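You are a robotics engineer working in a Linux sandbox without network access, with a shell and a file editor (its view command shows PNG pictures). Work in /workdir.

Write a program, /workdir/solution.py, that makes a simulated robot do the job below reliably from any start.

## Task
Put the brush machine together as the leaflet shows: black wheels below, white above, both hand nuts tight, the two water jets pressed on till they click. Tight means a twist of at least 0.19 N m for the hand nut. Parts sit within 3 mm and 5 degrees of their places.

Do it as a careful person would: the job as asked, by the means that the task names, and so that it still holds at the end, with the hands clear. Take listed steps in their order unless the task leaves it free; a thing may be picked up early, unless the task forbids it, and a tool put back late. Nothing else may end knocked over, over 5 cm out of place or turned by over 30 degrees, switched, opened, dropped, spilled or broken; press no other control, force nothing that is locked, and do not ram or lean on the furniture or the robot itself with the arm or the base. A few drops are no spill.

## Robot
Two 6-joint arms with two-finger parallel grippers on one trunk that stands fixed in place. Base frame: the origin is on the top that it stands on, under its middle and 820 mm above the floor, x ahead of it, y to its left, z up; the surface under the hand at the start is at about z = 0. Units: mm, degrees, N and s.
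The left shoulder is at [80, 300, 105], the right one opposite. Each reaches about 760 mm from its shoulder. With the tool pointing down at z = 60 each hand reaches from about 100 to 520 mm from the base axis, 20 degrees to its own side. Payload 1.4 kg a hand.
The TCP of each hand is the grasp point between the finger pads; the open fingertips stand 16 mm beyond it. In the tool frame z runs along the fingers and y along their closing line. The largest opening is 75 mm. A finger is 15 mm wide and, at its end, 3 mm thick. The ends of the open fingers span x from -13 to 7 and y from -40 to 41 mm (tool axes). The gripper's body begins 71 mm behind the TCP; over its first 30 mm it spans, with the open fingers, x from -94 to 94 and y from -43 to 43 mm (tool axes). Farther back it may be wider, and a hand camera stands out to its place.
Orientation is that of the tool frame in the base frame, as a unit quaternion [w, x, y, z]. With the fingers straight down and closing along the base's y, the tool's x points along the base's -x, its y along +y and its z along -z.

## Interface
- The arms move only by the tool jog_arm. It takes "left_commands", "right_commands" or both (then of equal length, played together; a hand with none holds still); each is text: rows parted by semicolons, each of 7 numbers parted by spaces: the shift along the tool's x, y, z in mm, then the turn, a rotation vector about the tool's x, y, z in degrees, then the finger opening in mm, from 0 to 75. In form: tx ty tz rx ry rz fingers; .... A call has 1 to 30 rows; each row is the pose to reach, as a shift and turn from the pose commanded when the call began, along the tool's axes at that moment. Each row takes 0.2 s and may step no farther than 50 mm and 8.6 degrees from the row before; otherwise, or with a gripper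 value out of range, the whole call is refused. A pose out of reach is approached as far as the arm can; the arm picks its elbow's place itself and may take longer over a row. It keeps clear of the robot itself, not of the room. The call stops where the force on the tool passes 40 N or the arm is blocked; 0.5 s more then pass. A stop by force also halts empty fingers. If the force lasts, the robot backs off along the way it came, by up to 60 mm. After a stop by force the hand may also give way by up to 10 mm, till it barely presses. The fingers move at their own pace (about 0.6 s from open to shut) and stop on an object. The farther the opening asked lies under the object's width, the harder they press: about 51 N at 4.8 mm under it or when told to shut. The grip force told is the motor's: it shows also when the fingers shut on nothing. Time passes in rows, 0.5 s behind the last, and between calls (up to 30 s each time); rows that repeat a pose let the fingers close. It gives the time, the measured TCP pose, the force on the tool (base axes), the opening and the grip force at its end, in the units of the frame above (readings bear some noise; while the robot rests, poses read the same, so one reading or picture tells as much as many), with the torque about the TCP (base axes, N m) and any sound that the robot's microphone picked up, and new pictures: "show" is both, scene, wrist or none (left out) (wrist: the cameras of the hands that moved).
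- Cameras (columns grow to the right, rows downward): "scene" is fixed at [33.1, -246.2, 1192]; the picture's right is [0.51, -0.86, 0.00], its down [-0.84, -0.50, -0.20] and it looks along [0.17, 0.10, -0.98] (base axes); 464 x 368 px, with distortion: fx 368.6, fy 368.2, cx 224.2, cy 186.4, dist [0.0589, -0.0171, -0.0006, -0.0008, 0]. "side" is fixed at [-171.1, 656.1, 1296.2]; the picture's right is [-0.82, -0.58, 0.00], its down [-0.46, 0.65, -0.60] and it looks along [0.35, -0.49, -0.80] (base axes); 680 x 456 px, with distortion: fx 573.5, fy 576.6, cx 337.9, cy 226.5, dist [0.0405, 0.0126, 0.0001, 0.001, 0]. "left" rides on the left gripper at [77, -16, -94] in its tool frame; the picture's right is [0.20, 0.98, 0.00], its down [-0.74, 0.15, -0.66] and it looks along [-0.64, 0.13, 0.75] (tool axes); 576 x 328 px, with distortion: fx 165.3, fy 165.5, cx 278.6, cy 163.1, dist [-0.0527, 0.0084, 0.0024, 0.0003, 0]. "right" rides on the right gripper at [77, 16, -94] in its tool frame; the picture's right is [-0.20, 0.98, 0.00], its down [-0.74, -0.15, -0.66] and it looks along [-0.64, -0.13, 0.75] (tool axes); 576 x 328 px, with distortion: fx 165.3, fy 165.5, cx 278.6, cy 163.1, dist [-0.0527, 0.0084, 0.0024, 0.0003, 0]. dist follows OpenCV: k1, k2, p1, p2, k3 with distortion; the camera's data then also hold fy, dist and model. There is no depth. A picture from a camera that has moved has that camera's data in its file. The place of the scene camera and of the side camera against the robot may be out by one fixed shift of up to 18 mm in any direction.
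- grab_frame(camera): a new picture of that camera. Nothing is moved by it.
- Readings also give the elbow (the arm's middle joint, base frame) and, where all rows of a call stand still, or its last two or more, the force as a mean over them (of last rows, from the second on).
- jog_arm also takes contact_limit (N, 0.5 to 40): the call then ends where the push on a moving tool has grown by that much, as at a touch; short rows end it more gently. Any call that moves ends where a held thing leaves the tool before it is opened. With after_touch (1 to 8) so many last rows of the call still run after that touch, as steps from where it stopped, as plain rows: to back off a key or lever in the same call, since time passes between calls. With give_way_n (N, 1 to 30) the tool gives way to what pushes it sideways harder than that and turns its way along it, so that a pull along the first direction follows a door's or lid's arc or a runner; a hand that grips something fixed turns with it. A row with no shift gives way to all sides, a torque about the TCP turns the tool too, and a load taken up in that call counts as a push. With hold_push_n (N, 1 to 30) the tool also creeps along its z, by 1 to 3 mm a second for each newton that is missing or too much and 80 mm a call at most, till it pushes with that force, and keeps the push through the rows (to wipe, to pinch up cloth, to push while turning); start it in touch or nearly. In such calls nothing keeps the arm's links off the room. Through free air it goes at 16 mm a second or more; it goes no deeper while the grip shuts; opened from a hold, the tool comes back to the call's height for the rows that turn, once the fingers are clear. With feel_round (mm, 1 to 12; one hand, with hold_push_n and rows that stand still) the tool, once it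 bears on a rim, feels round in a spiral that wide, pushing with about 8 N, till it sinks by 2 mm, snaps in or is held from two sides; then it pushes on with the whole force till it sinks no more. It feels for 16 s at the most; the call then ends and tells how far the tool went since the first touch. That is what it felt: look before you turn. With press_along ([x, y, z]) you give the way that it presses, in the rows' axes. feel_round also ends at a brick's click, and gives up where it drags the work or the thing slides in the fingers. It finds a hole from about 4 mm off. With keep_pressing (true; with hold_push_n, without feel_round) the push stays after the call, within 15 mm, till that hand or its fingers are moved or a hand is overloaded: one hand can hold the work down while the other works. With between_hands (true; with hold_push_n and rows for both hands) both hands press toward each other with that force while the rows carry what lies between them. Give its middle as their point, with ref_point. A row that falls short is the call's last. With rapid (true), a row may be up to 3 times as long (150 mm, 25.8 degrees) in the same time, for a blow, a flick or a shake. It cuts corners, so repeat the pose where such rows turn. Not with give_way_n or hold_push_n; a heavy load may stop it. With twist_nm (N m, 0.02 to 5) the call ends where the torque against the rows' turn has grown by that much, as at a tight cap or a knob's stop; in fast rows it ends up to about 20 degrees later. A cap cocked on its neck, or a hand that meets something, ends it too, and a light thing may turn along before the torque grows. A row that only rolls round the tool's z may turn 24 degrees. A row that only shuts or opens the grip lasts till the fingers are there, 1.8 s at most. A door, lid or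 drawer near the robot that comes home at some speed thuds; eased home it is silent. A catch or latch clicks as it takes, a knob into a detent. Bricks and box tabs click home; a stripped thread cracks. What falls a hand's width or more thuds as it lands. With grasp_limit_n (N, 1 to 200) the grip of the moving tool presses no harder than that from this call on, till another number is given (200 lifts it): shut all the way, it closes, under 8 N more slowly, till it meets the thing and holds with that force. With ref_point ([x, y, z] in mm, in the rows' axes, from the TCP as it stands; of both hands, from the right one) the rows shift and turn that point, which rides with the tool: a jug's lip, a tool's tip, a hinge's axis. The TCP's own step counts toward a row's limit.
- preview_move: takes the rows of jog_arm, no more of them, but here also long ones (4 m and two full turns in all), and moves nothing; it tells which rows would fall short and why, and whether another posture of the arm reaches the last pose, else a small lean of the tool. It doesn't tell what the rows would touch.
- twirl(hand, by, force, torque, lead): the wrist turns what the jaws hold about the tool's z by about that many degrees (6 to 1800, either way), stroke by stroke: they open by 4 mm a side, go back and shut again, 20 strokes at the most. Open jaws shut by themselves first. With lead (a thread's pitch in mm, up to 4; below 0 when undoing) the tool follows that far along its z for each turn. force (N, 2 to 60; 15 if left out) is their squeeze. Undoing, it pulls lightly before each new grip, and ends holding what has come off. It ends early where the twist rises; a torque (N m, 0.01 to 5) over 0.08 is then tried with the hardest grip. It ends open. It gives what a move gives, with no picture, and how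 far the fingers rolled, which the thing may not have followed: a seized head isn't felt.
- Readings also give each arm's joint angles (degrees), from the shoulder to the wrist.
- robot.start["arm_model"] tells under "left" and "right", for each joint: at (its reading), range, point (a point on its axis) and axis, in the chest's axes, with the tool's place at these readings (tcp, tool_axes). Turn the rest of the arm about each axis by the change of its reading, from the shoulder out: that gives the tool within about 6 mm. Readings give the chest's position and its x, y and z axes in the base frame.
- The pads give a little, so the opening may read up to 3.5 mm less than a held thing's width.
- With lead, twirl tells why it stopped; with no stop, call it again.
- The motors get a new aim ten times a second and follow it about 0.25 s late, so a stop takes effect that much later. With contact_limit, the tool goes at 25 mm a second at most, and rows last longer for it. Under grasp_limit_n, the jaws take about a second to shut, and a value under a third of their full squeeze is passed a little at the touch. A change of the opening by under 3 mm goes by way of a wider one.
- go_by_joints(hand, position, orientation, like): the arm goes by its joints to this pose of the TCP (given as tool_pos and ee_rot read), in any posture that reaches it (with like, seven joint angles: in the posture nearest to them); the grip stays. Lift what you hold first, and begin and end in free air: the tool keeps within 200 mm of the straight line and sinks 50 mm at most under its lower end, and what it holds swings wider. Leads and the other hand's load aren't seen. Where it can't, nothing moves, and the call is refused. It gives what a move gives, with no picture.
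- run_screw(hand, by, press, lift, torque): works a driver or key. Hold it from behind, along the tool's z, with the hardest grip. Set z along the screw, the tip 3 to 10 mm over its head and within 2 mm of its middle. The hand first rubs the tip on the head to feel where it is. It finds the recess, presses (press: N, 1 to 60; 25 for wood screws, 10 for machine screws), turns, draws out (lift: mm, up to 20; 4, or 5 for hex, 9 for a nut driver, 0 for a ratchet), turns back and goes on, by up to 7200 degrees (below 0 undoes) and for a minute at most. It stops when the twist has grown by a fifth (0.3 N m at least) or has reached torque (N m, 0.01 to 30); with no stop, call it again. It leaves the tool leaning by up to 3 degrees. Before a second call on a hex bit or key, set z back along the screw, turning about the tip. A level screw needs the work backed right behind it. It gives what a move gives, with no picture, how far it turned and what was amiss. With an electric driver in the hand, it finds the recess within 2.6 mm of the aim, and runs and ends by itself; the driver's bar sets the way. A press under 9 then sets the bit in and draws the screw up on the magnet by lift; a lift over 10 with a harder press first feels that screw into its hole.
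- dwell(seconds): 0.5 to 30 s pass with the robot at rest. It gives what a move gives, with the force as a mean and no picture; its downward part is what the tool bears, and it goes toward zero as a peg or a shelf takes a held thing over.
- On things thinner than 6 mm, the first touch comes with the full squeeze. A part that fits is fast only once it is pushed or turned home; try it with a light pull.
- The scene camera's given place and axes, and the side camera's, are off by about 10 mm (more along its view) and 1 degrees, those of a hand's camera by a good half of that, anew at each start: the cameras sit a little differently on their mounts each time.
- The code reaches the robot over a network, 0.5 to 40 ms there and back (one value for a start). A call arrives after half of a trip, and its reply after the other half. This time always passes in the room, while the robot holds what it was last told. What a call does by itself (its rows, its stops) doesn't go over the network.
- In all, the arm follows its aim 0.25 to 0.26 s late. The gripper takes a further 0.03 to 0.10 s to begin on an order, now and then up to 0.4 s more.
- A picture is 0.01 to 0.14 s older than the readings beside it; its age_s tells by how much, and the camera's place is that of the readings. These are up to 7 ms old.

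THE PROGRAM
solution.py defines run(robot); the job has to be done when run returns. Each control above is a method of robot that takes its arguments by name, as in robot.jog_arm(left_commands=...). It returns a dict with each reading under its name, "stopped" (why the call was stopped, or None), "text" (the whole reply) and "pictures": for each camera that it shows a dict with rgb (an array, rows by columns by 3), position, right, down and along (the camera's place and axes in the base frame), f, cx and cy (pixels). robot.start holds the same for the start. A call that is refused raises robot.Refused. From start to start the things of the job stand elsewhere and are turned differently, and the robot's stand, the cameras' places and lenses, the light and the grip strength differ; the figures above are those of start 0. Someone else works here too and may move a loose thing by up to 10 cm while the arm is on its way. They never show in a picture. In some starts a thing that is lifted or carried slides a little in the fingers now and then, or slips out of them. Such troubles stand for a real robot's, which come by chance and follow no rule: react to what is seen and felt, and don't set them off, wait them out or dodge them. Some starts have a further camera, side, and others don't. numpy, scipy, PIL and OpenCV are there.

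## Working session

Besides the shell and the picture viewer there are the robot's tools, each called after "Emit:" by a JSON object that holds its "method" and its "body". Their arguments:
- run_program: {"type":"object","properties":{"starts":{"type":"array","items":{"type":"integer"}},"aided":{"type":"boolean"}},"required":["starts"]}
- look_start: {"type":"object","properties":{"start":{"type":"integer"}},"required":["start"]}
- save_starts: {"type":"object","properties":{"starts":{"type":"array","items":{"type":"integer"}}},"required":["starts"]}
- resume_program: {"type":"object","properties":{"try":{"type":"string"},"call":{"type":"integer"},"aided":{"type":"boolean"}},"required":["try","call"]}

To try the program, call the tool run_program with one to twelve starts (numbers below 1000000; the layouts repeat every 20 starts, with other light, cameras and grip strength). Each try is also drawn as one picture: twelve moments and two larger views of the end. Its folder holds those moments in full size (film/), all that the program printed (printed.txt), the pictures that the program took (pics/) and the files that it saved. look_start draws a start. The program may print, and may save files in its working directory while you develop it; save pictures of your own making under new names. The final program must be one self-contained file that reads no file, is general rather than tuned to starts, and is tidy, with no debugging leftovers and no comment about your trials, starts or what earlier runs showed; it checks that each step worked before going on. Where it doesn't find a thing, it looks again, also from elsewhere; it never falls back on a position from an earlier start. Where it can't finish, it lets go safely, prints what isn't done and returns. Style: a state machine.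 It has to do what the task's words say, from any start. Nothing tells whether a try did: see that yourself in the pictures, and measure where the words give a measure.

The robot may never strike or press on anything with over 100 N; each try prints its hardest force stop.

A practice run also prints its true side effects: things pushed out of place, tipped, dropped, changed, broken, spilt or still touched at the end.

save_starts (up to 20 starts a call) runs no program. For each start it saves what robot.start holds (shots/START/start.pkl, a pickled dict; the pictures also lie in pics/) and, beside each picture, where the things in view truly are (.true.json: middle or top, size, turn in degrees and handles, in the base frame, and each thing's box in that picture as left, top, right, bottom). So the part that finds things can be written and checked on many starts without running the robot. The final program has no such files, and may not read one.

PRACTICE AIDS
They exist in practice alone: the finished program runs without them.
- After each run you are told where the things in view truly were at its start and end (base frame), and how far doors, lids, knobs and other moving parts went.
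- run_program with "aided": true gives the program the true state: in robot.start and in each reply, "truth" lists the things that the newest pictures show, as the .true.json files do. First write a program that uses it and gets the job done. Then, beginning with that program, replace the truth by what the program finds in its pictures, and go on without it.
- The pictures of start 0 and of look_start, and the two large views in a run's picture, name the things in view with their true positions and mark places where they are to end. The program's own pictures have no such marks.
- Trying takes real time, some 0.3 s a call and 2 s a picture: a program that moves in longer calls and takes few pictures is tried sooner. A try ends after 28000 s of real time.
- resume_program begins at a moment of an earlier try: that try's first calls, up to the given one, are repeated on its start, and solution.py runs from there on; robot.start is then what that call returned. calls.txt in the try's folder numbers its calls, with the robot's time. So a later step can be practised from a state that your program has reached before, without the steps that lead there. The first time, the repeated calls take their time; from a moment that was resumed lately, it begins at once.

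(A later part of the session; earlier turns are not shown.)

```bash
cd /workdir && ls && wc -l src/*.py && cat src/a_head.py src/f_world.py
```

```text
ae.py
armerr.py
armerr2.py
ba0.py
ba_dims.py
bin.py
body.py
build.sh
calls.py
colours.py
d1.py
dev.py
devlayer.py
dim1.py
dim2.py
dim3.py
dump_looks.py
e5.py
e6.py
e7.py
e8.py
ed.py
exp1.py
exp2.py
exp3.py
exp4.py
fake.py
fit_fingers.py
fr1.py
fr2.py
fr3.py
fr4.py
fr5.py
fr6.py
full.py
g1.py
g2.py
g3.py
g4.py
g5.py
held1.py
held2.py
held3.py
held_data.py
held_lib.py
init_cams.py
jets.py
jp.py
jr.py
kin.py
mc.py
models.py
moves.py
mt.py
off.py
offl.py
old
pics
reach.py
reach2.py
replay.py
rt.py
runs
sc.py
shots
show_cams.py
slides.py
snap.py
solution.py
sr.py
src
start0
stiff.py
sup.py
sup2.py
t.sh
t1.py
t_vis.py
tmp
tools.py
tr.sh
  117 src/a_head.py
  344 src/b_vision.py
  146 src/c_shapes.py
   86 src/d_belief.py
  289 src/e_arm.py
  287 src/f_world.py
  140 src/g_plan.py
  242 src/h_hand.py
  292 src/i_job.py
 1943 total
import contextlib
import itertools
from collections import namedtuple
from enum import Enum, auto
from functools import cached_property, lru_cache

import cv2
import numpy as np
from scipy.linalg import block_diag
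from scipy.spatial import ConvexHull
from scipy.spatial.transform import Rotation

# ---------------------------------------------------------------------------
# Poses (4 x 4 matrices; mm and degrees)
# ---------------------------------------------------------------------------


def pose(shift=(0, 0, 0), turn=(0, 0, 0)):
    """The pose with this origin, turned by this rotation vector."""
    matrix = np.eye(4)
    matrix[:3, :3] = cv2.Rodrigues(np.radians(np.array(turn, float)))[0]
    matrix[:3, 3] = shift
    return matrix


def inverse(matrix):
    result = np.eye(4)
    result[:3, :3] = matrix[:3, :3].T
    result[:3, 3] = -matrix[:3, :3].T @ matrix[:3, 3]
    return result


def apply(matrix, points):
    return np.asarray(points, float) @ matrix[:3, :3].T + matrix[:3, 3]


def from_axes(origin, axes):
    matrix = pose(origin)
    matrix[:3, :3] = Rotation.from_matrix(np.array(axes, float).T).as_matrix()
    return matrix


def turn_of(matrix):
    return np.degrees(cv2.Rodrigues(np.ascontiguousarray(matrix[:3, :3]))[0][:, 0])


def yaw_of(matrix):
    return np.degrees(np.arctan2(matrix[1, 0] - matrix[0, 1], matrix[0, 0] + matrix[1, 1]))


def tilt_of(matrix):
    return np.degrees(np.arccos(np.clip(matrix[2, 2], -1, 1)))


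def upright(position=(0, 0, 0), yaw=0.0):
    return pose(position, (0, 0, yaw))


def leaning(position, yaw, pitch):
    """A tool pose that closes level, its fingers swung from straight down toward the yaw by the pitch."""
    return upright(position, yaw) @ pose(turn=(0, 180 - pitch, 0))


def heading(tool):
    """The yaw of a tool pose, as leaning counts it."""
    return yaw_of(tool @ pose(turn=(0, 180, 0)))


def nudged(matrix, step):
    """The pose shifted by step[:3] and turned about its origin by step[3:], in the outer axes."""
    result = pose(turn=step[3:6]) @ matrix
    result[:3, 3] = matrix[:3, 3] + step[:3]
    return result


def shifted(matrix, x=0.0, y=0.0, z=0.0):
    return pose((x, y, z)) @ matrix


def gap(target, source):
    """The step that nudges source onto target."""
    return np.concatenate([target[:3, 3] - source[:3, 3], turn_of(target @ inverse(source))])


def lever(offset):
    """Turns a small step about one point into the same step about a point at this offset from it."""
    x, y, z = np.radians(offset)
    matrix = np.eye(6)
    matrix[:3, 3:] = ((0, z, -y), (-z, 0, x), (y, -x, 0))
    return matrix


def step_axes(matrix):
    """Turns a step given in the pose's own axes into the outer axes."""
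    return np.kron(np.eye(2), matrix[:3, :3])


def norm(vector):
    return float(np.linalg.norm(vector))


def wrap(angle, period=360.0):
    return (angle + period / 2) % period - period / 2


def spread(*sigmas):
    return np.diag(np.square(np.array(sigmas, float)))


def grid(*axes):
    return np.stack(np.meshgrid(*axes, indexing="ij"), -1).reshape(-1, len(axes)).astype(float)


def span(half, step):
    return np.arange(-int(half / step), int(half / step) + 1) * float(step)


# ---------------------------------------------------------------------------
# The bench: what is known to be on it, how to look at it and how to get about on it
# ---------------------------------------------------------------------------

FAR_EDGE = 550.0                                   # nothing is looked for or carried beyond this x
SHELF = (360.0, 600.0)                             # x and z beyond both of which the shelf hangs
POLE_RADIUS = 75.0                                 # the camera pole stands at the origin
SHAPE_DOUBT = spread(0.2, 0.2, 0.2, 0.15, 0.15, 0.15)
SEEN, RECOGNISED = 0.5, 0.6                        # share of the outline that shows a known thing, and a new one
SLIDE = (1.2, 0.1, 4, 0.1, 4, 0.1)                 # how a part may slide between the fingers: mostly down, and turning
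CAMERA_BOX = grid(*[both(18)] * 3)
FINGER_POINTS = {side: np.vstack([body.filling(9) for body in FINGERS[side]]) for side in FINGERS}
PALM_POINTS = np.vstack([body.filling(16) for body in PALM])


def resting(kind, sideways, upward=0.3):
    """The sigmas of a thing that stands upright. The guard has some play in its clips."""
    turn = np.degrees(sideways / kind.reach) if kind.symmetry else 0.1
    return sideways, sideways, upward, 0.15, 1.5 if kind is GUARD else 0.15, turn


class Bench:
    def __init__(self, robot):
        self.robot, self.belief = robot, Belief()
        self.left, self.right = (Arm(robot, side, self.belief) for side in ("left", "right"))
        self.things, self.machine = [], None

    def of_kind(self, kind):
        return [thing for thing in self.things if thing.kind is kind]

    def add(self, kind, placed, sigmas):
        self.things.append(Thing(self.belief, kind, placed, sigmas))
        return self.things[-1]

    def other(self, arm):
        return self.left if arm is self.right else self.right

    # Looking

    def picture(self, arm):
        reply = self.robot.grab_frame(camera=arm.side)
        view = View(reply["pictures"][arm.side])
        arm.listen(reply)
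        arm.take_pose(view.stated @ inverse(arm.stated_mount), arm.angles)
        return view

    def hands_in_view(self, arm):
        """The arm's own fingers and palm, then those of the other, as (shape, pose) pairs in the camera's axes."""
        other = inverse(arm.camera.place()) @ self.other(arm).place()
        pairs = [(shape, inverse(arm.camera.pose) @ placed) for shape, placed in arm.bodies()]
        return pairs + [(shape, other @ placed) for shape, placed in self.other(arm).bodies() if other[2, 3] > 150]

    def setup(self, arm, things):
        """The things as (shape, pose) pairs in the camera's axes, their rows, and their covariance there."""
        poses, rows = zip(*(thing.seen_from(arm.camera) for thing in things))
        rows = np.vstack(rows)
        pairs = [(thing.kind.shape, placed) for thing, placed in zip(things, poses)]
        return pairs, rows, self.belief.expected(rows, block_diag(*[SHAPE_DOUBT] * len(things)))

    def align(self, arm, view, things, scene):
        """Bring the belief roughly onto the picture, moving the things as one."""
        pairs, rows, expected = self.setup(arm, things)
        back = inverse(pairs[0][1])
        edges = joined([edges._replace(points=apply(back @ placed, edges.points),
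                                       outward=edges.outward @ (back @ placed)[:3, :3].T)
                        for edges, (_, placed) in zip(outlines(view, pairs, scene, 5), pairs)])
        if len(edges.points) > 10:
            self.belief.learn(rows[:6], expected[:6, :6], best_step(view, edges, pairs[0][1], expected[:6, :6]))

    def measure(self, arm, view, things, scene):
        """Fit the things to the picture, and learn from those that are found. Gives each one's support."""
        support = {}
        while things:
            pairs, rows, expected = self.setup(arm, things)
            result = fit(view, pairs, expected, scene)
            support.update({thing: share for thing, share, count in zip(things, result.support, result.counts) if count > 8})
            missed = [n for n, thing in enumerate(things) if support.get(thing, 1) < 0.7 * SEEN]
            if not missed:
                self.belief.learn(rows, expected, result.steps, result.covariance)
                break
            scene = scene + [pairs[n] for n in missed]
            things = [thing for n, thing in enumerate(things) if n not in missed]
        return support

    def in_sight(self, arm, view):
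        """The things in the picture, but for the guard in the camera's own hand, which shows only its edge."""
        back = inverse(arm.camera.place())
        near = [(thing, apply(back @ thing.place(), thing.kind.points)) for thing in self.things
                if not (thing.kind is GUARD and thing is arm.held)]
        return [thing for thing, points in near
                if (view.holds(view.pixels(points)) & (points[:, 2] > 20) & (points[:, 2] < 380)).any()]

    def around(self, arm, view, thing):
        """All else that the picture may show, as (shape, pose) pairs."""
        others = [other for other in self.in_sight(arm, view) if other is not thing]
        return self.hands_in_view(arm) + [(other.kind.shape, other.seen_from(arm.camera)[0]) for other in others]

    def retrace(self, arm, view, part):
        """Follow a held part if the picture shows that it has slid in the fingers."""
        scene = self.around(arm, view, part)
        pairs, rows, expected = self.setup(arm, [part])
        (shape, placed), = pairs
        turned = step_axes(placed @ inverse(part.pose))
        wide = expected + turned @ part.play(SLIDE, part.parent.level()) @ turned.T
        stayed, (step, moved) = fit(view, pairs, expected, scene), refit(view, shape, placed, wide, scene)
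        if moved.support[0] < max(stayed.support[0] + 0.1, 0.9 * SEEN) or moved.counts[0] < 8:
            return False
        part.loosen(SLIDE, part.parent.level())
        self.belief.learn(rows, wide, step)
        return True

    def look(self, arm, lead=None, view=None):
        """Take a picture and learn from it. A leading thing is first searched for within its whole doubt."""
        view = view or self.picture(arm)
        for thing in self.in_sight(arm, view):
            if isinstance(thing.parent, Arm):
                self.retrace(arm, view, thing)
        if lead:
            self.align(arm, view, [lead], self.around(arm, view, lead))
        return view, self.measure(arm, view, self.in_sight(arm, view), self.hands_in_view(arm))

    def calibrate_camera(self, arm):
        """Find where the camera sits on the hand, from the fingers at several openings."""
        fingers = [Thing(self.belief, Kind("finger", FINGERS[side], None, None), pose(), [0.1] * 6, arm) for side in FINGERS]
        for opening in (FULL_OPENING, 45, 20, FULL_OPENING):
            arm.fingers(opening)
            view = self.picture(arm)
            for finger, (_, placed) in zip(fingers, arm.bodies()):
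                finger.restart(placed, [0.1] * 6, arm)
            self.align(arm, view, fingers, self.hands_in_view(arm)[2:])
            support = self.measure(arm, view, fingers, self.hands_in_view(arm)[2:])
        if min(support.get(finger, 0) for finger in fingers) < SEEN:
            raise Trouble(f"the {arm.side} camera does not show its fingers")

    # Finding

    def free_spots(self, kind, centre, half, levels):
        """Places for the kind around the centre that no known thing takes up."""
        step = np.clip(kind.reach / 10, 2.5, 7)
        spots = grid(centre[0] + span(half, step), centre[1] + span(half, step), levels)
        spots = spots[(spots[:, 0] > 80) & (spots[:, 0] < FAR_EDGE + 10 - kind.points[:, :2].max(0).min())]
        for thing in self.things:
            local = np.abs(apply(inverse(thing.place()), spots)[:, :2])
            if thing.kind.symmetry == 180:
                outside = (local - thing.kind.points[:, :2].max(0)).max(1)
            else:
                outside = np.linalg.norm(local, axis=1) - thing.kind.reach
            spots = spots[(outside > 0.6 * kind.points[:, :2].max(0).min()) | isinstance(thing.parent, Arm)]
        return spots

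    def sighting(self, arm, view, kind, spots):
        """The upright pose, on one of the spots, at which the arm's picture shows a thing of the kind; or None."""
        camera, hands = arm.camera.place(), self.hands_in_view(arm)
        back = inverse(camera)
        scene = hands + [(thing.kind.shape, back @ thing.place()) for thing in self.in_sight(arm, view)
                         if thing.kind is not kind or kind.count > 1]
        depth = apply(back, spots)[:, 2]
        spots = spots[(depth > 30) & (depth < max(300, 2.5 * kind.reach)) & view.holds(view.pixels(apply(back, spots)), -20)]
        if not len(spots):
            return None
        best, best_support = None, RECOGNISED + 0.1 * (kind is MACHINE)
        for placed in itertools.islice(candidates(view, camera, kind, spots, view.uncovered(hands)), 4):
            rows = lever(placed[:3, 3] - camera[:3, 3]) @ arm.camera.rows()
            doubt = step_axes(back) @ self.belief.expected(rows, spread(*resting(kind, 3, 2))) @ step_axes(back).T
            step, result = refit(view, kind.shape, back @ placed, doubt, scene)
            whole = outline(view, kind.shape, back @ placed, whole=True).weight.sum()
            support = result.support[0] * min(1, result.counts[0] / whole / 0.65)
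            if support > best_support:
                found = camera @ nudged(back @ placed, step)
                best, best_support = upright((*found[:2, 3], placed[2, 3]), yaw_of(found)), support
        return best

    def find(self, arm, view, kind, centre, half, levels=(BOARD,)):
        """Look for one more thing of the kind in the arm's picture, around the centre."""
        placed = self.sighting(arm, view, kind, self.free_spots(kind, centre, half, levels))
        return None if placed is None else self.add(kind, placed, resting(kind, 5, 0.3 if len(levels) == 1 else 8))

    def find_on_guide(self, arm, view, step):
        """Look for the step's part on the machine, anywhere between its seat and the mouth of its guide."""
        frame = self.machine.place()
        beside = span(2 + step.kind.reach / 12, 2)
        spots = apply(frame, step.seat + grid(beside, beside, np.arange(0, step.mouth + 3, 2)))
        placed = self.sighting(arm, view, step.kind, spots)
        if placed is None:
            return None
        part = self.add(step.kind, placed, [1] * 6)
        part.restart(inverse(frame) @ placed, resting(step.kind, 1, 1.5), self.machine)
        return part

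    def find_machine(self, arm, view):
        """Look for the machine base anywhere in the arm's picture. It may seem too high or low to an arm not yet known."""
        deck = BOARD + DECK_HEIGHT
        placed = self.sighting(arm, view, MACHINE, grid(np.arange(150, FAR_EDGE, 7), span(500, 7), deck + span(24, 12)))
        if placed is None:
            return False
        self.machine = self.machine or self.add(MACHINE, placed, [1] * 6)
        self.machine.restart(upright((*placed[:2, 3], deck), yaw_of(placed)), (20, 20, 0.3, 0.1, 0.1, 3))
        return self.look(arm, self.machine, view)[1].get(self.machine, 0) > RECOGNISED

    # Getting about

    def bulk(self, arm, width=None, laden=True):
        """Points all over the hand and what it holds, in tool axes."""
        width = arm.width if width is None else width
        points = [FINGER_POINTS[side] + (0, side * width / 2, 0) for side in FINGERS]
        points += [PALM_POINTS, apply(arm.camera.pose, CAMERA_BOX)]
        if arm.held and laden:
            points.append(apply(arm.held.pose, arm.held.kind.points))
        return np.vstack(points)

    def clearance(self, points, ignored=()):
        """The least distance from these points to the things on the bench, up to 30 mm."""
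        least = 30.0
        for thing in self.things:
            if thing in ignored or isinstance(thing.parent, Arm):
                continue
            local = apply(inverse(thing.place()), points)
            low, high = thing.kind.points.min(0) - 37, thing.kind.points.max(0) + 37
            local = local[((local > low) & (local < high)).all(1)]
            for body in thing.kind.solids if len(local) else ():
                near = local[np.linalg.norm(local - body.centre, axis=1) < body.radius + least]
                if len(near):
                    least = min(least, body.distance(near).min())
        return least

    def room(self, bulk, tool):
        """Clearance for travelling: from the things, the boards, the far edge, the shelf and the pole."""
        points = apply(tool, bulk)
        return min(self.clearance(points), points[:, 2].min() - BOARD, FAR_EDGE + 25 - points[:, 0].max(),
                   (SHELF - points[:, ::2]).max(1).min(), np.linalg.norm(points[:, :2], axis=1).min() - POLE_RADIUS)

    @staticmethod
    def raised(arm, angles, height, inward):
        """Angles for the tool above where these have it and drawn in, leaning and moved as much as its reach asks."""
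        tool = arm.place(angles)
        outward = upright(yaw=arm.bearing(tool[:3, 3]))
        for lean, more in sorted(grid(range(0, 41, 8), (0, 30, 60, 100, -35, -70)), key=lambda way: way[0] + abs(way[1]) / 2):
            step = step_axes(outward) @ (-inward - more, 0, max(height - tool[2, 3], 0), 0, -lean, 0)
            via = arm.angles_for(nudged(tool, step), angles)
            if arm.chain.leeway(via) > 2:
                return via
        return None

    def routes(self, arm, end):
        """Paths of angles by which the arm can get to the end: low and straight ones first, then by its rest pose."""
        start, levels = arm.angles, [arm.place(angles)[2, 3] for angles in (arm.angles, end)]
        raised = lru_cache(None)(lambda which, height, inward: self.raised(arm, (start, end)[which], height, inward))
        ways = grid(np.arange(min(levels), 430, 25), (0, 70, 140), (0, 50, 100))
        ways = sorted(ways[ways[:, 2] <= ways[:, 1]], key=lambda way: way @ (1, 2, 1))
        for middle, (height, inward, rise) in itertools.product(([], [arm.angles_for(arm.rest_pose)]), ways):
            out, back = ([raised(which, min(level + rise, height), 0)] * bool(rise) + [raised(which, height, inward)]
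                         for which, level in enumerate(levels))
            postures = [start, *out, *middle, *back[::-1], end]
            if all(angles is not None for angles in postures):
                path = [angles for first, last in itertools.pairwise(postures)
                        for angles in np.linspace(first, last, int(np.abs(last - first).max() / 4) + 2)[1:]]
                if all(arm.chain.leeway(angles) >= min(0, arm.chain.leeway(start)) for angles in path):
                    yield path

    def travel(self, arm, goal, opening=None):
        """Take the hand through free air to the goal: well clear of things or, failing that, just clear of them."""
        arm.synchronise()
        end = arm.angles_for(goal)
        if arm.chain.leeway(end) < 0:
            raise Trouble(f"the {arm.side} arm cannot reach")
        bulk = self.bulk(arm, max(arm.width, opening or 0))
        ends = [(tool[:3, 3], self.room(bulk, tool)) for tool in (arm.place(), goal)]
        for margin, widening in ((20, 1 / 6), (6, 1 / 40)):
            for path in self.routes(arm, end):
                if all(self.room(bulk, tool) > min(margin, *(room - 3 + widening * norm(tool[:3, 3] - spot) for spot, room in ends))
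                       for tool in map(arm.place, path)):
                    arm.follow(path, opening)
                    return
        raise Trouble(f"no free way for the {arm.side} arm")

    def park(self, arm):
        if norm(gap(arm.rest_pose, arm.place())[:3]) > 25:
            self.travel(arm, arm.rest_pose)

    def view_from(self, arm, position, yaw, pitch, lead=None):
        """Look from there, with the hand as much higher as the things ask and leaning as much more as its reach does."""
        bulk = self.bulk(arm)
        tools = (leaning(np.add(position, (0, 0, rise)), yaw, more) for rise in range(0, 160, 20) for more in range(pitch, 65, 5))
        tool = next((tool for tool in tools if self.room(bulk, tool) > 15 and arm.chain.leeway(arm.angles_for(tool)) > 2), None)
        if tool is not None:
            self.travel(arm, tool)
        return self.look(arm, lead)
```

```bash
cd /workdir && cat src/i_job.py
```

```text
# ---------------------------------------------------------------------------
# The job, as a state machine. Each state is a method that gives the next state.
# ---------------------------------------------------------------------------

TROUBLES_PER_STEP = 9

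# Where the hands look at the machine from: the place in its axes, the yaw and the pitch.
MACHINE_VIEWS = {"right": (((-95, 0, 170), 10, 22), ((-115, 0, 80), 10, 25), ((-105, 95, 120), 35, 25), ((-40, -140, 170), 30, 28)),
                 "left": (((-45, 235, 70), -50, 25), ((-110, 185, 60), -40, 25))}
GUARD_VIEW = ((-45, 190, 110), -40, 40)


class State(Enum):
    PREPARE = auto()      # unfold the arms and find where their cameras sit
    LOCATE = auto()       # find the machine base
    SURVEY = auto()       # find the parts
    CHOOSE = auto()       # take up the leaflet's next step and plan it
    SEARCH = auto()       # look for a part that is missing
    PICK = auto()
    SET_DOWN = auto()     # stand the part on the table, for the other arm or a fresh grip
    BRING = auto()
    LOWER = auto()
    PRESS = auto()
    SCREW = auto()
    RELEASE = auto()
    VERIFY = auto()       # see where on its guide the part has ended
    RECOVER = auto()      # get the hand free after a trouble
    INSPECT = auto()      # look over the finished machine
    FINISH = auto()
    DONE = auto()


class Job:
    def __init__(self, robot):
        self.robot, self.bench = robot, Bench(robot)
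        self.planner = Planner(self.bench)
        self.hands = {arm: Hand(self.bench, arm) for arm in (self.bench.right, self.bench.left)}
        self.to_do, self.mounted = leaflet(), {}
        self.plan = self.home = self.seat = self.stroke = self.last_seen = None
        self.located, self.fastened, self.troubles, self.relays = False, False, 0, 0

    @property
    def step(self):
        return self.to_do[0]

    @property
    def hand(self):
        return self.hands[self.plan.arm]

    def run(self):
        state = State.PREPARE
        while state is not State.DONE:
            try:
                state = getattr(self, state.name.lower())()
            except (Trouble, self.robot.Refused) as trouble:
                state = self.after(state, trouble)

    def after(self, state, trouble):
        """The state that follows a trouble."""
        print(f"{state.name.lower()}: {trouble}")
        self.troubles += 1
        if isinstance(trouble, Lost):
            self.forget(trouble.thing)
        for arm in self.hands:
            arm.in_step = False
        if state in (State.PREPARE, State.LOCATE, State.SURVEY, State.INSPECT):
            return state if self.troubles < TROUBLES_PER_STEP else State.FINISH
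        return State.RECOVER if self.troubles < TROUBLES_PER_STEP + 3 else State.FINISH

    def forget(self, thing):
        if thing is self.bench.machine:
            self.located = False
        else:
            self.last_seen = thing.place()[:3, 3]
            self.bench.things.remove(thing)

    def view_machine(self, arm, offset, yaw, pitch):
        bench, frame = self.bench, self.bench.machine.place()
        if not bench.other(arm).held:
            bench.park(bench.other(arm))
        return bench.view_from(arm, apply(frame, offset), yaw_of(frame) + yaw, pitch, bench.machine)

    # Getting ready

    def prepare(self):
        for arm in self.hands:
            arm.move(nudged(arm.place(), (0, 0, 25, 0, -8, 0)))
            arm.move(arm.rest_pose)
            arm.synchronise()
            arm.move(leaning((480, arm.rest_pose[1, 3], 330), 0, 65 + 2 * self.troubles))
            self.bench.calibrate_camera(arm)
            arm.move(arm.rest_pose)
        return State.LOCATE

    def locate(self):
        bench = self.bench
        for y in (-150, 150, -350, 350):
            arm = bench.left if y > 0 else bench.right
            bench.park(bench.other(arm))
            view, _ = bench.view_from(arm, (260 - 8 * self.troubles, y, 255), 10 * (-1) ** self.troubles, 22)
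            if bench.find_machine(arm, view):
                break
        else:
            raise Trouble("the machine base is not in sight")
        for arm in self.hands:
            shares = [self.view_machine(arm, *view)[1].get(bench.machine, 0) for view in MACHINE_VIEWS[arm.side]]
            if np.mean(shares) < SEEN:
                raise Trouble(f"the {arm.side} camera does not show the machine base")
        self.located = True
        return State.SURVEY

    def survey(self):
        bench = self.bench
        views = {bench.left: ((280, 300, 0), (400, 300, 0)), bench.right: ((290, -450, -10), (360, -470, 25), (370, -440, -45))}
        for arm, places in views.items():
            bench.park(bench.other(arm))
            for x, y, yaw in places:
                view, _ = bench.view_from(arm, (x, y, 150), yaw, 12)
                for kind in PARTS:
                    while len(bench.of_kind(kind)) < kind.count and bench.find(arm, view, kind, (x + 50, y), 260):
                        pass
                bench.look(arm, view=view)
        return State.CHOOSE

    # One step

    def choose(self):
        self.plan = None
        if self.troubles >= TROUBLES_PER_STEP:
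            return State.FINISH
        if not self.located:
            return State.LOCATE
        if not self.to_do:
            return State.INSPECT
        parts = [part for part in self.bench.of_kind(self.step.kind) if part not in self.mounted.values()]
        if len(parts) < sum(step.kind is self.step.kind for step in self.to_do):
            return State.SEARCH
        self.plan = self.planner.plan(self.step, [part for part in parts if part.parent] or parts, self.relays)
        return State.PICK

    def search(self):
        """Look on the part's guide if it had got there, then where it was last seen, then ever farther from there."""
        bench, step = self.bench, self.step
        arm, views = (bench.left, [GUARD_VIEW]) if step.kind is GUARD else (bench.right, MACHINE_VIEWS["right"][:3])
        for view in views if self.seat is not None else ():
            part = bench.find_on_guide(arm, self.view_machine(arm, *view)[0], step)
            if part:
                self.plan = Plan(part, arm, None, True)
                return State.VERIFY
        spots = grid((240, 340, 440), span(480, 120))
        centre = np.array([340.0, 0]) if self.last_seen is None else self.last_seen[:2]
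        for number, spot in enumerate([centre, centre, *sorted(spots, key=lambda spot: norm(spot - centre))]):
            arm = bench.left if spot[1] > 50 else bench.right
            bench.park(bench.other(arm))
            yaw = arm.bearing(spot) + 35 * (number == 1) * np.sign(arm.stand[1] - spot[1])
            view, _ = bench.view_from(arm, apply(upright((*spot, 140), yaw), (-45, 0, 0)), yaw, 12)
            if bench.find(arm, view, step.kind, spot, 200, (BOARD, TABLE)):
                bench.look(arm, view=view)
                return State.CHOOSE
        self.troubles += TROUBLES_PER_STEP // 2
        raise Trouble(f"the {step.kind.name} is nowhere to be seen")

    def pick(self):
        part, arm, grasp, direct = self.plan
        on_guide = part.parent is not None
        self.bench.park(self.bench.other(arm))
        self.seat = pose(self.step.seat) if on_guide else None
        self.fastened, arm.heard = False, ""
        self.hand.grip(part, grasp)
        if on_guide:
            self.choose_seat(yaw_of(inverse(self.bench.machine.place()) @ part.place()))
            return State.LOWER
        self.home = part.place()
        self.hand.lift()
        return State.BRING if direct else State.SET_DOWN

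    def set_down(self):
        part, arm = self.plan.part, self.plan.arm
        placed = None if part.kind is GUARD else self.planner.stopover_for(arm, part, inverse(part.pose))
        self.seat = None
        self.relays += 1
        self.troubles += self.relays > 2
        self.hand.set_down(self.home if placed is None else placed)
        return State.CHOOSE

    def choose_seat(self, yaw=None):
        arm, step = self.plan.arm, self.step
        grasp = inverse(arm.held.pose)
        if step.kind is NUT:
            self.stroke = self.planner.stroke_for(arm, step, grasp)
            yaw = self.stroke[0] - 25 if yaw is None else yaw
        elif yaw is None:
            placed = self.planner.seat_for(arm, step, grasp)[1]
            if placed is None:
                raise Trouble(f"the {step.kind.name} cannot be brought to its place")
            yaw = yaw_of(inverse(self.bench.machine.place()) @ placed)
        self.seat = upright(step.seat, yaw)

    def bring(self):
        bench, hand, step = self.bench, self.hand, self.step
        self.choose_seat()
        bench.travel(hand.arm, hand.over(self.seat, step.mouth + 15))
        if step.kind is GUARD:
            hand.watcher = bench.other(hand.arm)
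            self.view_machine(hand.watcher, *GUARD_VIEW)
        if hand.check_hold().get(bench.machine, 1) < 0.5 * SEEN:
            raise Lost(bench.machine, "is not where it was")
        hand.line_up(self.seat, step.mouth + 5)
        return State.LOWER

    def lower(self):
        self.hand.sink(self.seat, self.step.end)
        self.hand.check_hold()
        self.hand.check_guide(self.seat)
        self.hand.sink(self.seat, self.step.end)
        return {JET: State.PRESS, NUT: State.SCREW}.get(self.step.kind, State.RELEASE)

    def press(self):
        self.hand.press(self.seat)
        self.fastened = True
        return State.RELEASE

    def screw(self):
        self.hand.screw(self.step, *self.stroke)
        self.fastened = True
        self.hand.draw_back(NUT)
        return State.VERIFY

    def release(self):
        part = self.hand.let_go()
        turned = yaw_of(inverse(self.bench.machine.place()) @ part.pose)
        part.restart(upright(self.step.seat, turned), resting(part.kind, 0.5, 0.5), self.bench.machine)
        self.hand.draw_back(part.kind)
        return State.VERIFY

    def verify(self):
        bench, step, part = self.bench, self.step, self.plan.part
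        part.loosen((0.5, 0.5, 1.5, 0.7, 0.7, 1))
        share = bench.look(self.hand.watcher or self.plan.arm)[1].get(part, 0)
        self.hand.watcher = None
        if share < SEEN:
            raise Lost(part, "is not on its seat")
        miss = gap(part.pose, pose(step.seat))
        if part.kind.aside(miss) > 6 or abs(miss[2]) > 4 or tilt_of(part.pose) > 5 or (part.kind in (JET, NUT) and not self.fastened):
            raise Trouble(f"the {part.kind.name} does not sit right")
        self.mounted[self.to_do.pop(0)] = part
        self.seat = self.last_seen = None
        self.troubles = self.relays = 0
        return State.CHOOSE

    def recover(self):
        if not self.plan:
            return State.CHOOSE
        hand, part = self.hand, self.plan.part
        hand.watcher = None
        hand.arm.synchronise()
        if hand.gripping():
            near = self.seat is not None and norm(gap(hand.over(self.seat, 0), hand.arm.place())[:2]) < 30
            if near and not hand.withdraw(self.seat, self.step.mouth + 15):
                self.fastened = part.kind is JET
                return State.RELEASE
            again = self.troubles % 2 or part.kind is GUARD
            return State.BRING if again and self.plan.direct and self.located and self.troubles < TROUBLES_PER_STEP else State.SET_DOWN
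        if hand.arm.held:
            self.forget(hand.let_go())
        hand.arm.fingers(part.kind.opening)
        self.plan = None
        hand.draw_back(part.kind)
        return State.CHOOSE

    # The end

    def inspect(self):
        """Look over the machine. A part that is in sight, but found in none of the pictures, is named as not done."""
        supports = [self.view_machine(self.bench.right, *view)[1] for view in MACHINE_VIEWS["right"][:3]]
        for step, part in self.mounted.items():
            if max((shares[part] for shares in supports if part in shares), default=1) < 0.5 * SEEN:
                self.to_do.append(step)
        return State.FINISH

    def finish(self):
        for arm in self.hands:
            try:
                self.bench.park(arm)
            except (Trouble, self.robot.Refused) as trouble:
                print(f"finish: {trouble}")
        print("Not done: " + ", ".join(step.kind.name for step in self.to_do) if self.to_do else "The brush machine is together.")
        return State.DONE


def run(robot):
    Job(robot).run()
```

```bash
cd /workdir && cat src/h_hand.py
```

```text
# ---------------------------------------------------------------------------
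# A hand at work. A seat is a part's pose in the machine's axes; heights are counted up from it.
# ---------------------------------------------------------------------------

STAGE = 12.0                 # mm of one go toward a contact; the soft joints keep the push of so much small
MOST_STROKES = 60
TIGHT = 0.55                 # N m as read, with the wrist's own friction


class Hand:
    def __init__(self, bench, arm):
        self.bench, self.arm = bench, arm
        self.watcher = None

    # Taking hold and letting go

    def gripping(self):
        return self.arm.held is not None and self.arm.width > self.arm.held.kind.width / 3

    def grip(self, part, grasp):
        bench, arm, kind = self.bench, self.arm, part.kind
        hover = hover_height(kind)
        bench.travel(arm, self.above(part, grasp, hover + 6), kind.opening)
        arm.settle(self.above(part, grasp, hover), within=3, tries=2)
        part.loosen(resting(kind, 2, 0))
        if bench.look(arm, part)[1].get(part, 0) < 0.85 * SEEN:
            raise Lost(part, "is not where it was")
        for height in np.linspace(hover, 2, int(hover / 20) + 2)[1:]:
            arm.move(self.above(part, grasp, height), pace=5)
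            self.check_depth(part, grasp, height + 12)
        if bench.look(arm)[1].get(part, 1) < 0.5 * SEEN:
            raise Lost(part, "is not between the fingers")
        arm.settle(self.above(part, grasp, 0), within=1.3)
        self.check_depth(part, grasp, 5)
        arm.fingers(0)
        if not -5 < arm.width - kind.width < 4:
            raise Lost(part, "is not between the closed fingers")
        part.hand_to(arm)
        arm.held = part
        part.pose = self.squared(part.pose, grasp)
        part.loosen((1.0, 0.3, 0.3, 0.3, 0.7, 1.0 if kind.symmetry else 0), arm.level())
        bench.look(arm)

    @staticmethod
    def squared(placed, grasp):
        """A part's pose in the tool's axes once the closing pads have centred it and set it square."""
        point, across = apply(placed, grasp[:3, 3]), placed[:3, :3] @ grasp[:3, 1]
        return pose(point * (1, 0, 1), np.degrees(np.cross(across, (0, 1, 0)))) @ pose(-point) @ placed

    def check_depth(self, part, grasp, height):
        if self.arm.place()[2, 3] > self.above(part, grasp, height)[2, 3]:
            raise Trouble(f"the fingers do not get down to the {part.kind.name}")

    def risen(self, kind, placed, grasp, height):
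        """The tool's pose that has a part, so grasped, this far over that pose, leaning as little as the reach asks."""
        tools = [nudged(placed, lifting(kind, height, share)) @ grasp for share in np.linspace(0, 1, 7 if kind is GUARD else 1)]
        return next((tool for tool in tools[:-1] if self.arm.chain.leeway(self.arm.angles_for(tool)) > 3), tools[-1])

    def above(self, part, grasp, height):
        """The tool's pose this far over the grasp, level even if the part is not."""
        tool = upright(yaw=yaw_of(part.place())) @ grasp
        tool[:3, 3] = apply(part.place(), grasp[:3, 3])
        return self.risen(part.kind, tool, pose(), height)

    def raised(self, placed, height):
        """The tool's pose that has the held part this far over that one."""
        return self.risen(self.arm.held.kind, placed, inverse(self.arm.held.pose), height)

    def lift(self):
        part = self.arm.held
        placed = upright(part.place()[:3, 3], yaw_of(part.place()))
        self.arm.follow(self.arm.way(self.raised(placed, height) for height in np.arange(8, 50 if part.kind is GUARD else 35, 8)))

    def check_hold(self):
        """See that the held part is still in the fingers, and how it sits there."""
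        part = self.arm.held
        if self.gripping():
            part.loosen((0.5, 0.1, 0.5, 0.1, 0.5, 0.1), self.arm.level())
            eyes = [self.watcher, self.arm] if self.watcher else [self.arm]
            support = [self.bench.look(eye)[1] for eye in eyes]
            if max((shares[part] for shares in support if part in shares), default=1) > 0.6 * SEEN:
                return support[-1]
        raise Trouble(f"the {part.kind.name} has slipped")

    def let_go(self):
        part = self.arm.held
        part.hand_to(None)
        self.arm.held = None
        self.arm.fingers(part.kind.opening)
        return part

    def draw_back(self, kind):
        """Take the open fingers up and back from a part."""
        arm = self.arm
        arm.move(arm.eased(shifted(arm.place(), z=hover_height(kind) - 6)), pace=8)
        if kind is not GUARD:
            arm.move(arm.eased(shifted(arm.place(), *apply(upright(yaw=heading(arm.place())), (-30, 0, 8)))))

    def set_down(self, placed):
        arm, part = self.arm, self.arm.held
        self.bench.travel(arm, self.raised(placed, 45))
        self.check_hold()
        arm.settle(self.raised(placed, 30 if part.kind is GUARD else 9), within=2, tries=2)
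        arm.move(self.raised(placed, -2.5), pace=3)
        self.let_go()
        part.restart(upright((*part.pose[:2, 3], placed[2, 3]), yaw_of(part.pose)), resting(part.kind, 3, 2))
        self.draw_back(part.kind)

    # Fitting

    def over(self, seat, height):
        return self.raised(self.bench.machine.place() @ seat, height)

    def height(self, seat):
        return (inverse(self.bench.machine.place() @ seat) @ self.arm.held.place())[2, 3]

    def line_up(self, seat, height):
        """Hold the part still at this height, in line with its seat as the camera sees it."""
        for tolerance in (1.0, 1.1, 1.4, 1.4):
            self.arm.settle(self.over(seat, height), within=0.8, tries=2)
            self.check_hold()
            miss = gap(self.over(seat, height) @ self.arm.held.pose, self.arm.held.place())
            if norm(miss[:2]) < tolerance and abs(miss[2]) < 2.5:
                break

    def lower(self, seat, height, push=0.0):
        """Take the part toward this height, and tell how far above it it ends."""
        self.arm.move(self.over(seat, height), pace=3, push=push)
        return self.height(seat) - height

    def stir(self, seat, height, radius, push):
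        """Circle with the part while bearing down toward this height, so that it finds its way."""
        centre, shares = self.over(seat, height), np.arange(1, 25) / 24
        sizes = radius * np.minimum(np.minimum(3 * shares, 1), 6 * (1 - shares))
        circle = (shifted(centre, size * np.cos(angle), size * np.sin(angle)) for size, angle in zip(sizes, 6 * np.pi * shares))
        self.arm.follow(self.arm.way(circle), push=push)
        self.lower(seat, self.height(seat))

    def check_guide(self, seat):
        """Refuse to go on with a part that has been turned aside, or is deeper than its seat."""
        part = self.arm.held
        miss = gap(part.place(), self.bench.machine.place() @ seat)
        if part.kind.aside(miss) > 7 or miss[2] < -4.5:
            raise Trouble(f"the {part.kind.name} has missed its guide")

    def sink(self, seat, end):
        """Lower the part to this height, stage by stage, and stir it free where it catches."""
        radii = [2, 3.5, 2, 5, 3.5]
        while self.height(seat) > end + (2 if len(radii) > 3 else 3.5):
            goal = max(self.height(seat) - STAGE, end - 1)
            if self.lower(seat, goal) > 3 and self.lower(seat, goal, push=2) > 3:
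                self.lower(seat, self.height(seat))
                self.check_hold()
                self.check_guide(seat)
                if not radii:
                    raise Trouble(f"the {self.arm.held.kind.name} does not go down")
                if self.height(seat) > end + 2:
                    radius = radii.pop(0)
                    self.stir(seat, self.height(seat) - 0.5, radius, 2 + radius)

    def withdraw(self, seat, height):
        """Take the part back up to this height. Tells whether it came."""
        while self.height(seat) < height - 5:
            start = self.height(seat)
            for pull in (0, 4, 8):
                self.lower(seat, min(start + STAGE, height), -pull)
                if self.height(seat) > start + 3:
                    break
            else:
                self.lower(seat, self.height(seat))
                return False
        return True

    def press(self, seat):
        """Press a jet on till it clicks: straight down at first, then circling, each time afresh from a little higher."""
        presses = [(7, 0), (11, 0), (9, 1.5), (13, 2.5), (17, 1.5), (11, 4)]
        while "snap" not in self.arm.heard:
            if not presses:
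                raise Trouble("the water jet does not click on")
            push, radius = presses.pop(0)
            self.check_guide(seat)
            if radius:
                self.lower(seat, 4)
                self.stir(seat, -1.5, radius, push)
            else:
                self.lower(seat, self.height(seat) - 1, push)
        self.lower(seat, self.height(seat) + 0.5)

    # Screwing. The nut counts as a part of the machine, and the hand goes by the shaft.

    def twist(self):
        """The torque against a clockwise turn."""
        return self.arm.reply[f"{self.arm.side}_wrist_torque"][2]

    def swing(self, nut, grasp, first, last, pace, sink=0.0, **options):
        """Turn the hand about the shaft, from the first yaw on the machine to the last."""
        yaws = np.linspace(first, last, int(np.ceil(abs(last - first) / pace)) + 1)[1:]
        centre = nut.pose[:3, 3] - (0, 0, sink)
        self.arm.follow(self.arm.way(self.bench.machine.place() @ upright(centre, yaw) @ grasp for yaw in yaws), **options)

    def hand_yaw(self, grasp):
        return yaw_of(inverse(self.bench.machine.place()) @ self.arm.place() @ inverse(grasp))

    def screw(self, step, first, last):
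        """Turn the held nut down, stroke by stroke, till it is tight. The fingers end open."""
        bench, arm, nut = self.bench, self.arm, self.arm.held
        grasp, heights = inverse(nut.pose), []
        yaw = first + wrap(self.hand_yaw(grasp) - first)
        nut.restart(upright(np.add(step.seat, (0, 0, self.height(pose(step.seat)))), yaw), resting(NUT, 0.3, 1), bench.machine)
        arm.held = None
        for _ in range(MOST_STROKES):
            heights.append(nut.pose[2, 3] - step.seat[2])
            if heights[-1] < -4 or (len(heights) > 16 and heights[-16] - heights[-1] < 1):
                break
            self.swing(nut, grasp, yaw, min(last, yaw - 1), 7 if heights[-1] > 2 else 3.5, 0.5, push=3.5, twist_nm=0.7 * TIGHT)
            tight = arm.stopped and wrap(self.hand_yaw(grasp) - last) > 12 and self.tighten(nut, grasp)
            turned = wrap(self.hand_yaw(grasp) - yaw)
            yaw += turned
            self.swing(nut, grasp, yaw, yaw - 0.1, 7)
            arm.fingers(NUT.opening + 4)
            nut.pose = upright(nut.pose[:3, 3] + (0, 0, turned / 360 * THREAD_PITCH), yaw_of(nut.pose) + turned)
            nut.loosen((0, 0, 0.5, 0, 0, 5))
            if tight:
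                return
            arm.synchronise()
            next_grip = min(first + 16 - (first + 16 - yaw_of(nut.pose)) % NUT.symmetry, first)
            self.swing(nut, grasp, yaw, next_grip + 0.1, 7)
            yaw = next_grip
            bench.look(arm, nut)
            arm.fingers(0)
            if not -5 < arm.width - NUT.width < 5:
                raise Lost(nut, "is not on its shaft")
        raise Trouble("the hand nut does not run down its thread")

    def tighten(self, nut, grasp):
        """Turn on in small steps, reading the twist at rest. Tells whether the nut stands the full twist."""
        yaws = self.hand_yaw(grasp) - np.arange(0, 16, 1.5)
        for start, end in itertools.pairwise(yaws):
            self.swing(nut, grasp, start, end, 2, push=1)
            if self.twist() > TIGHT:
                return True
        return False
```

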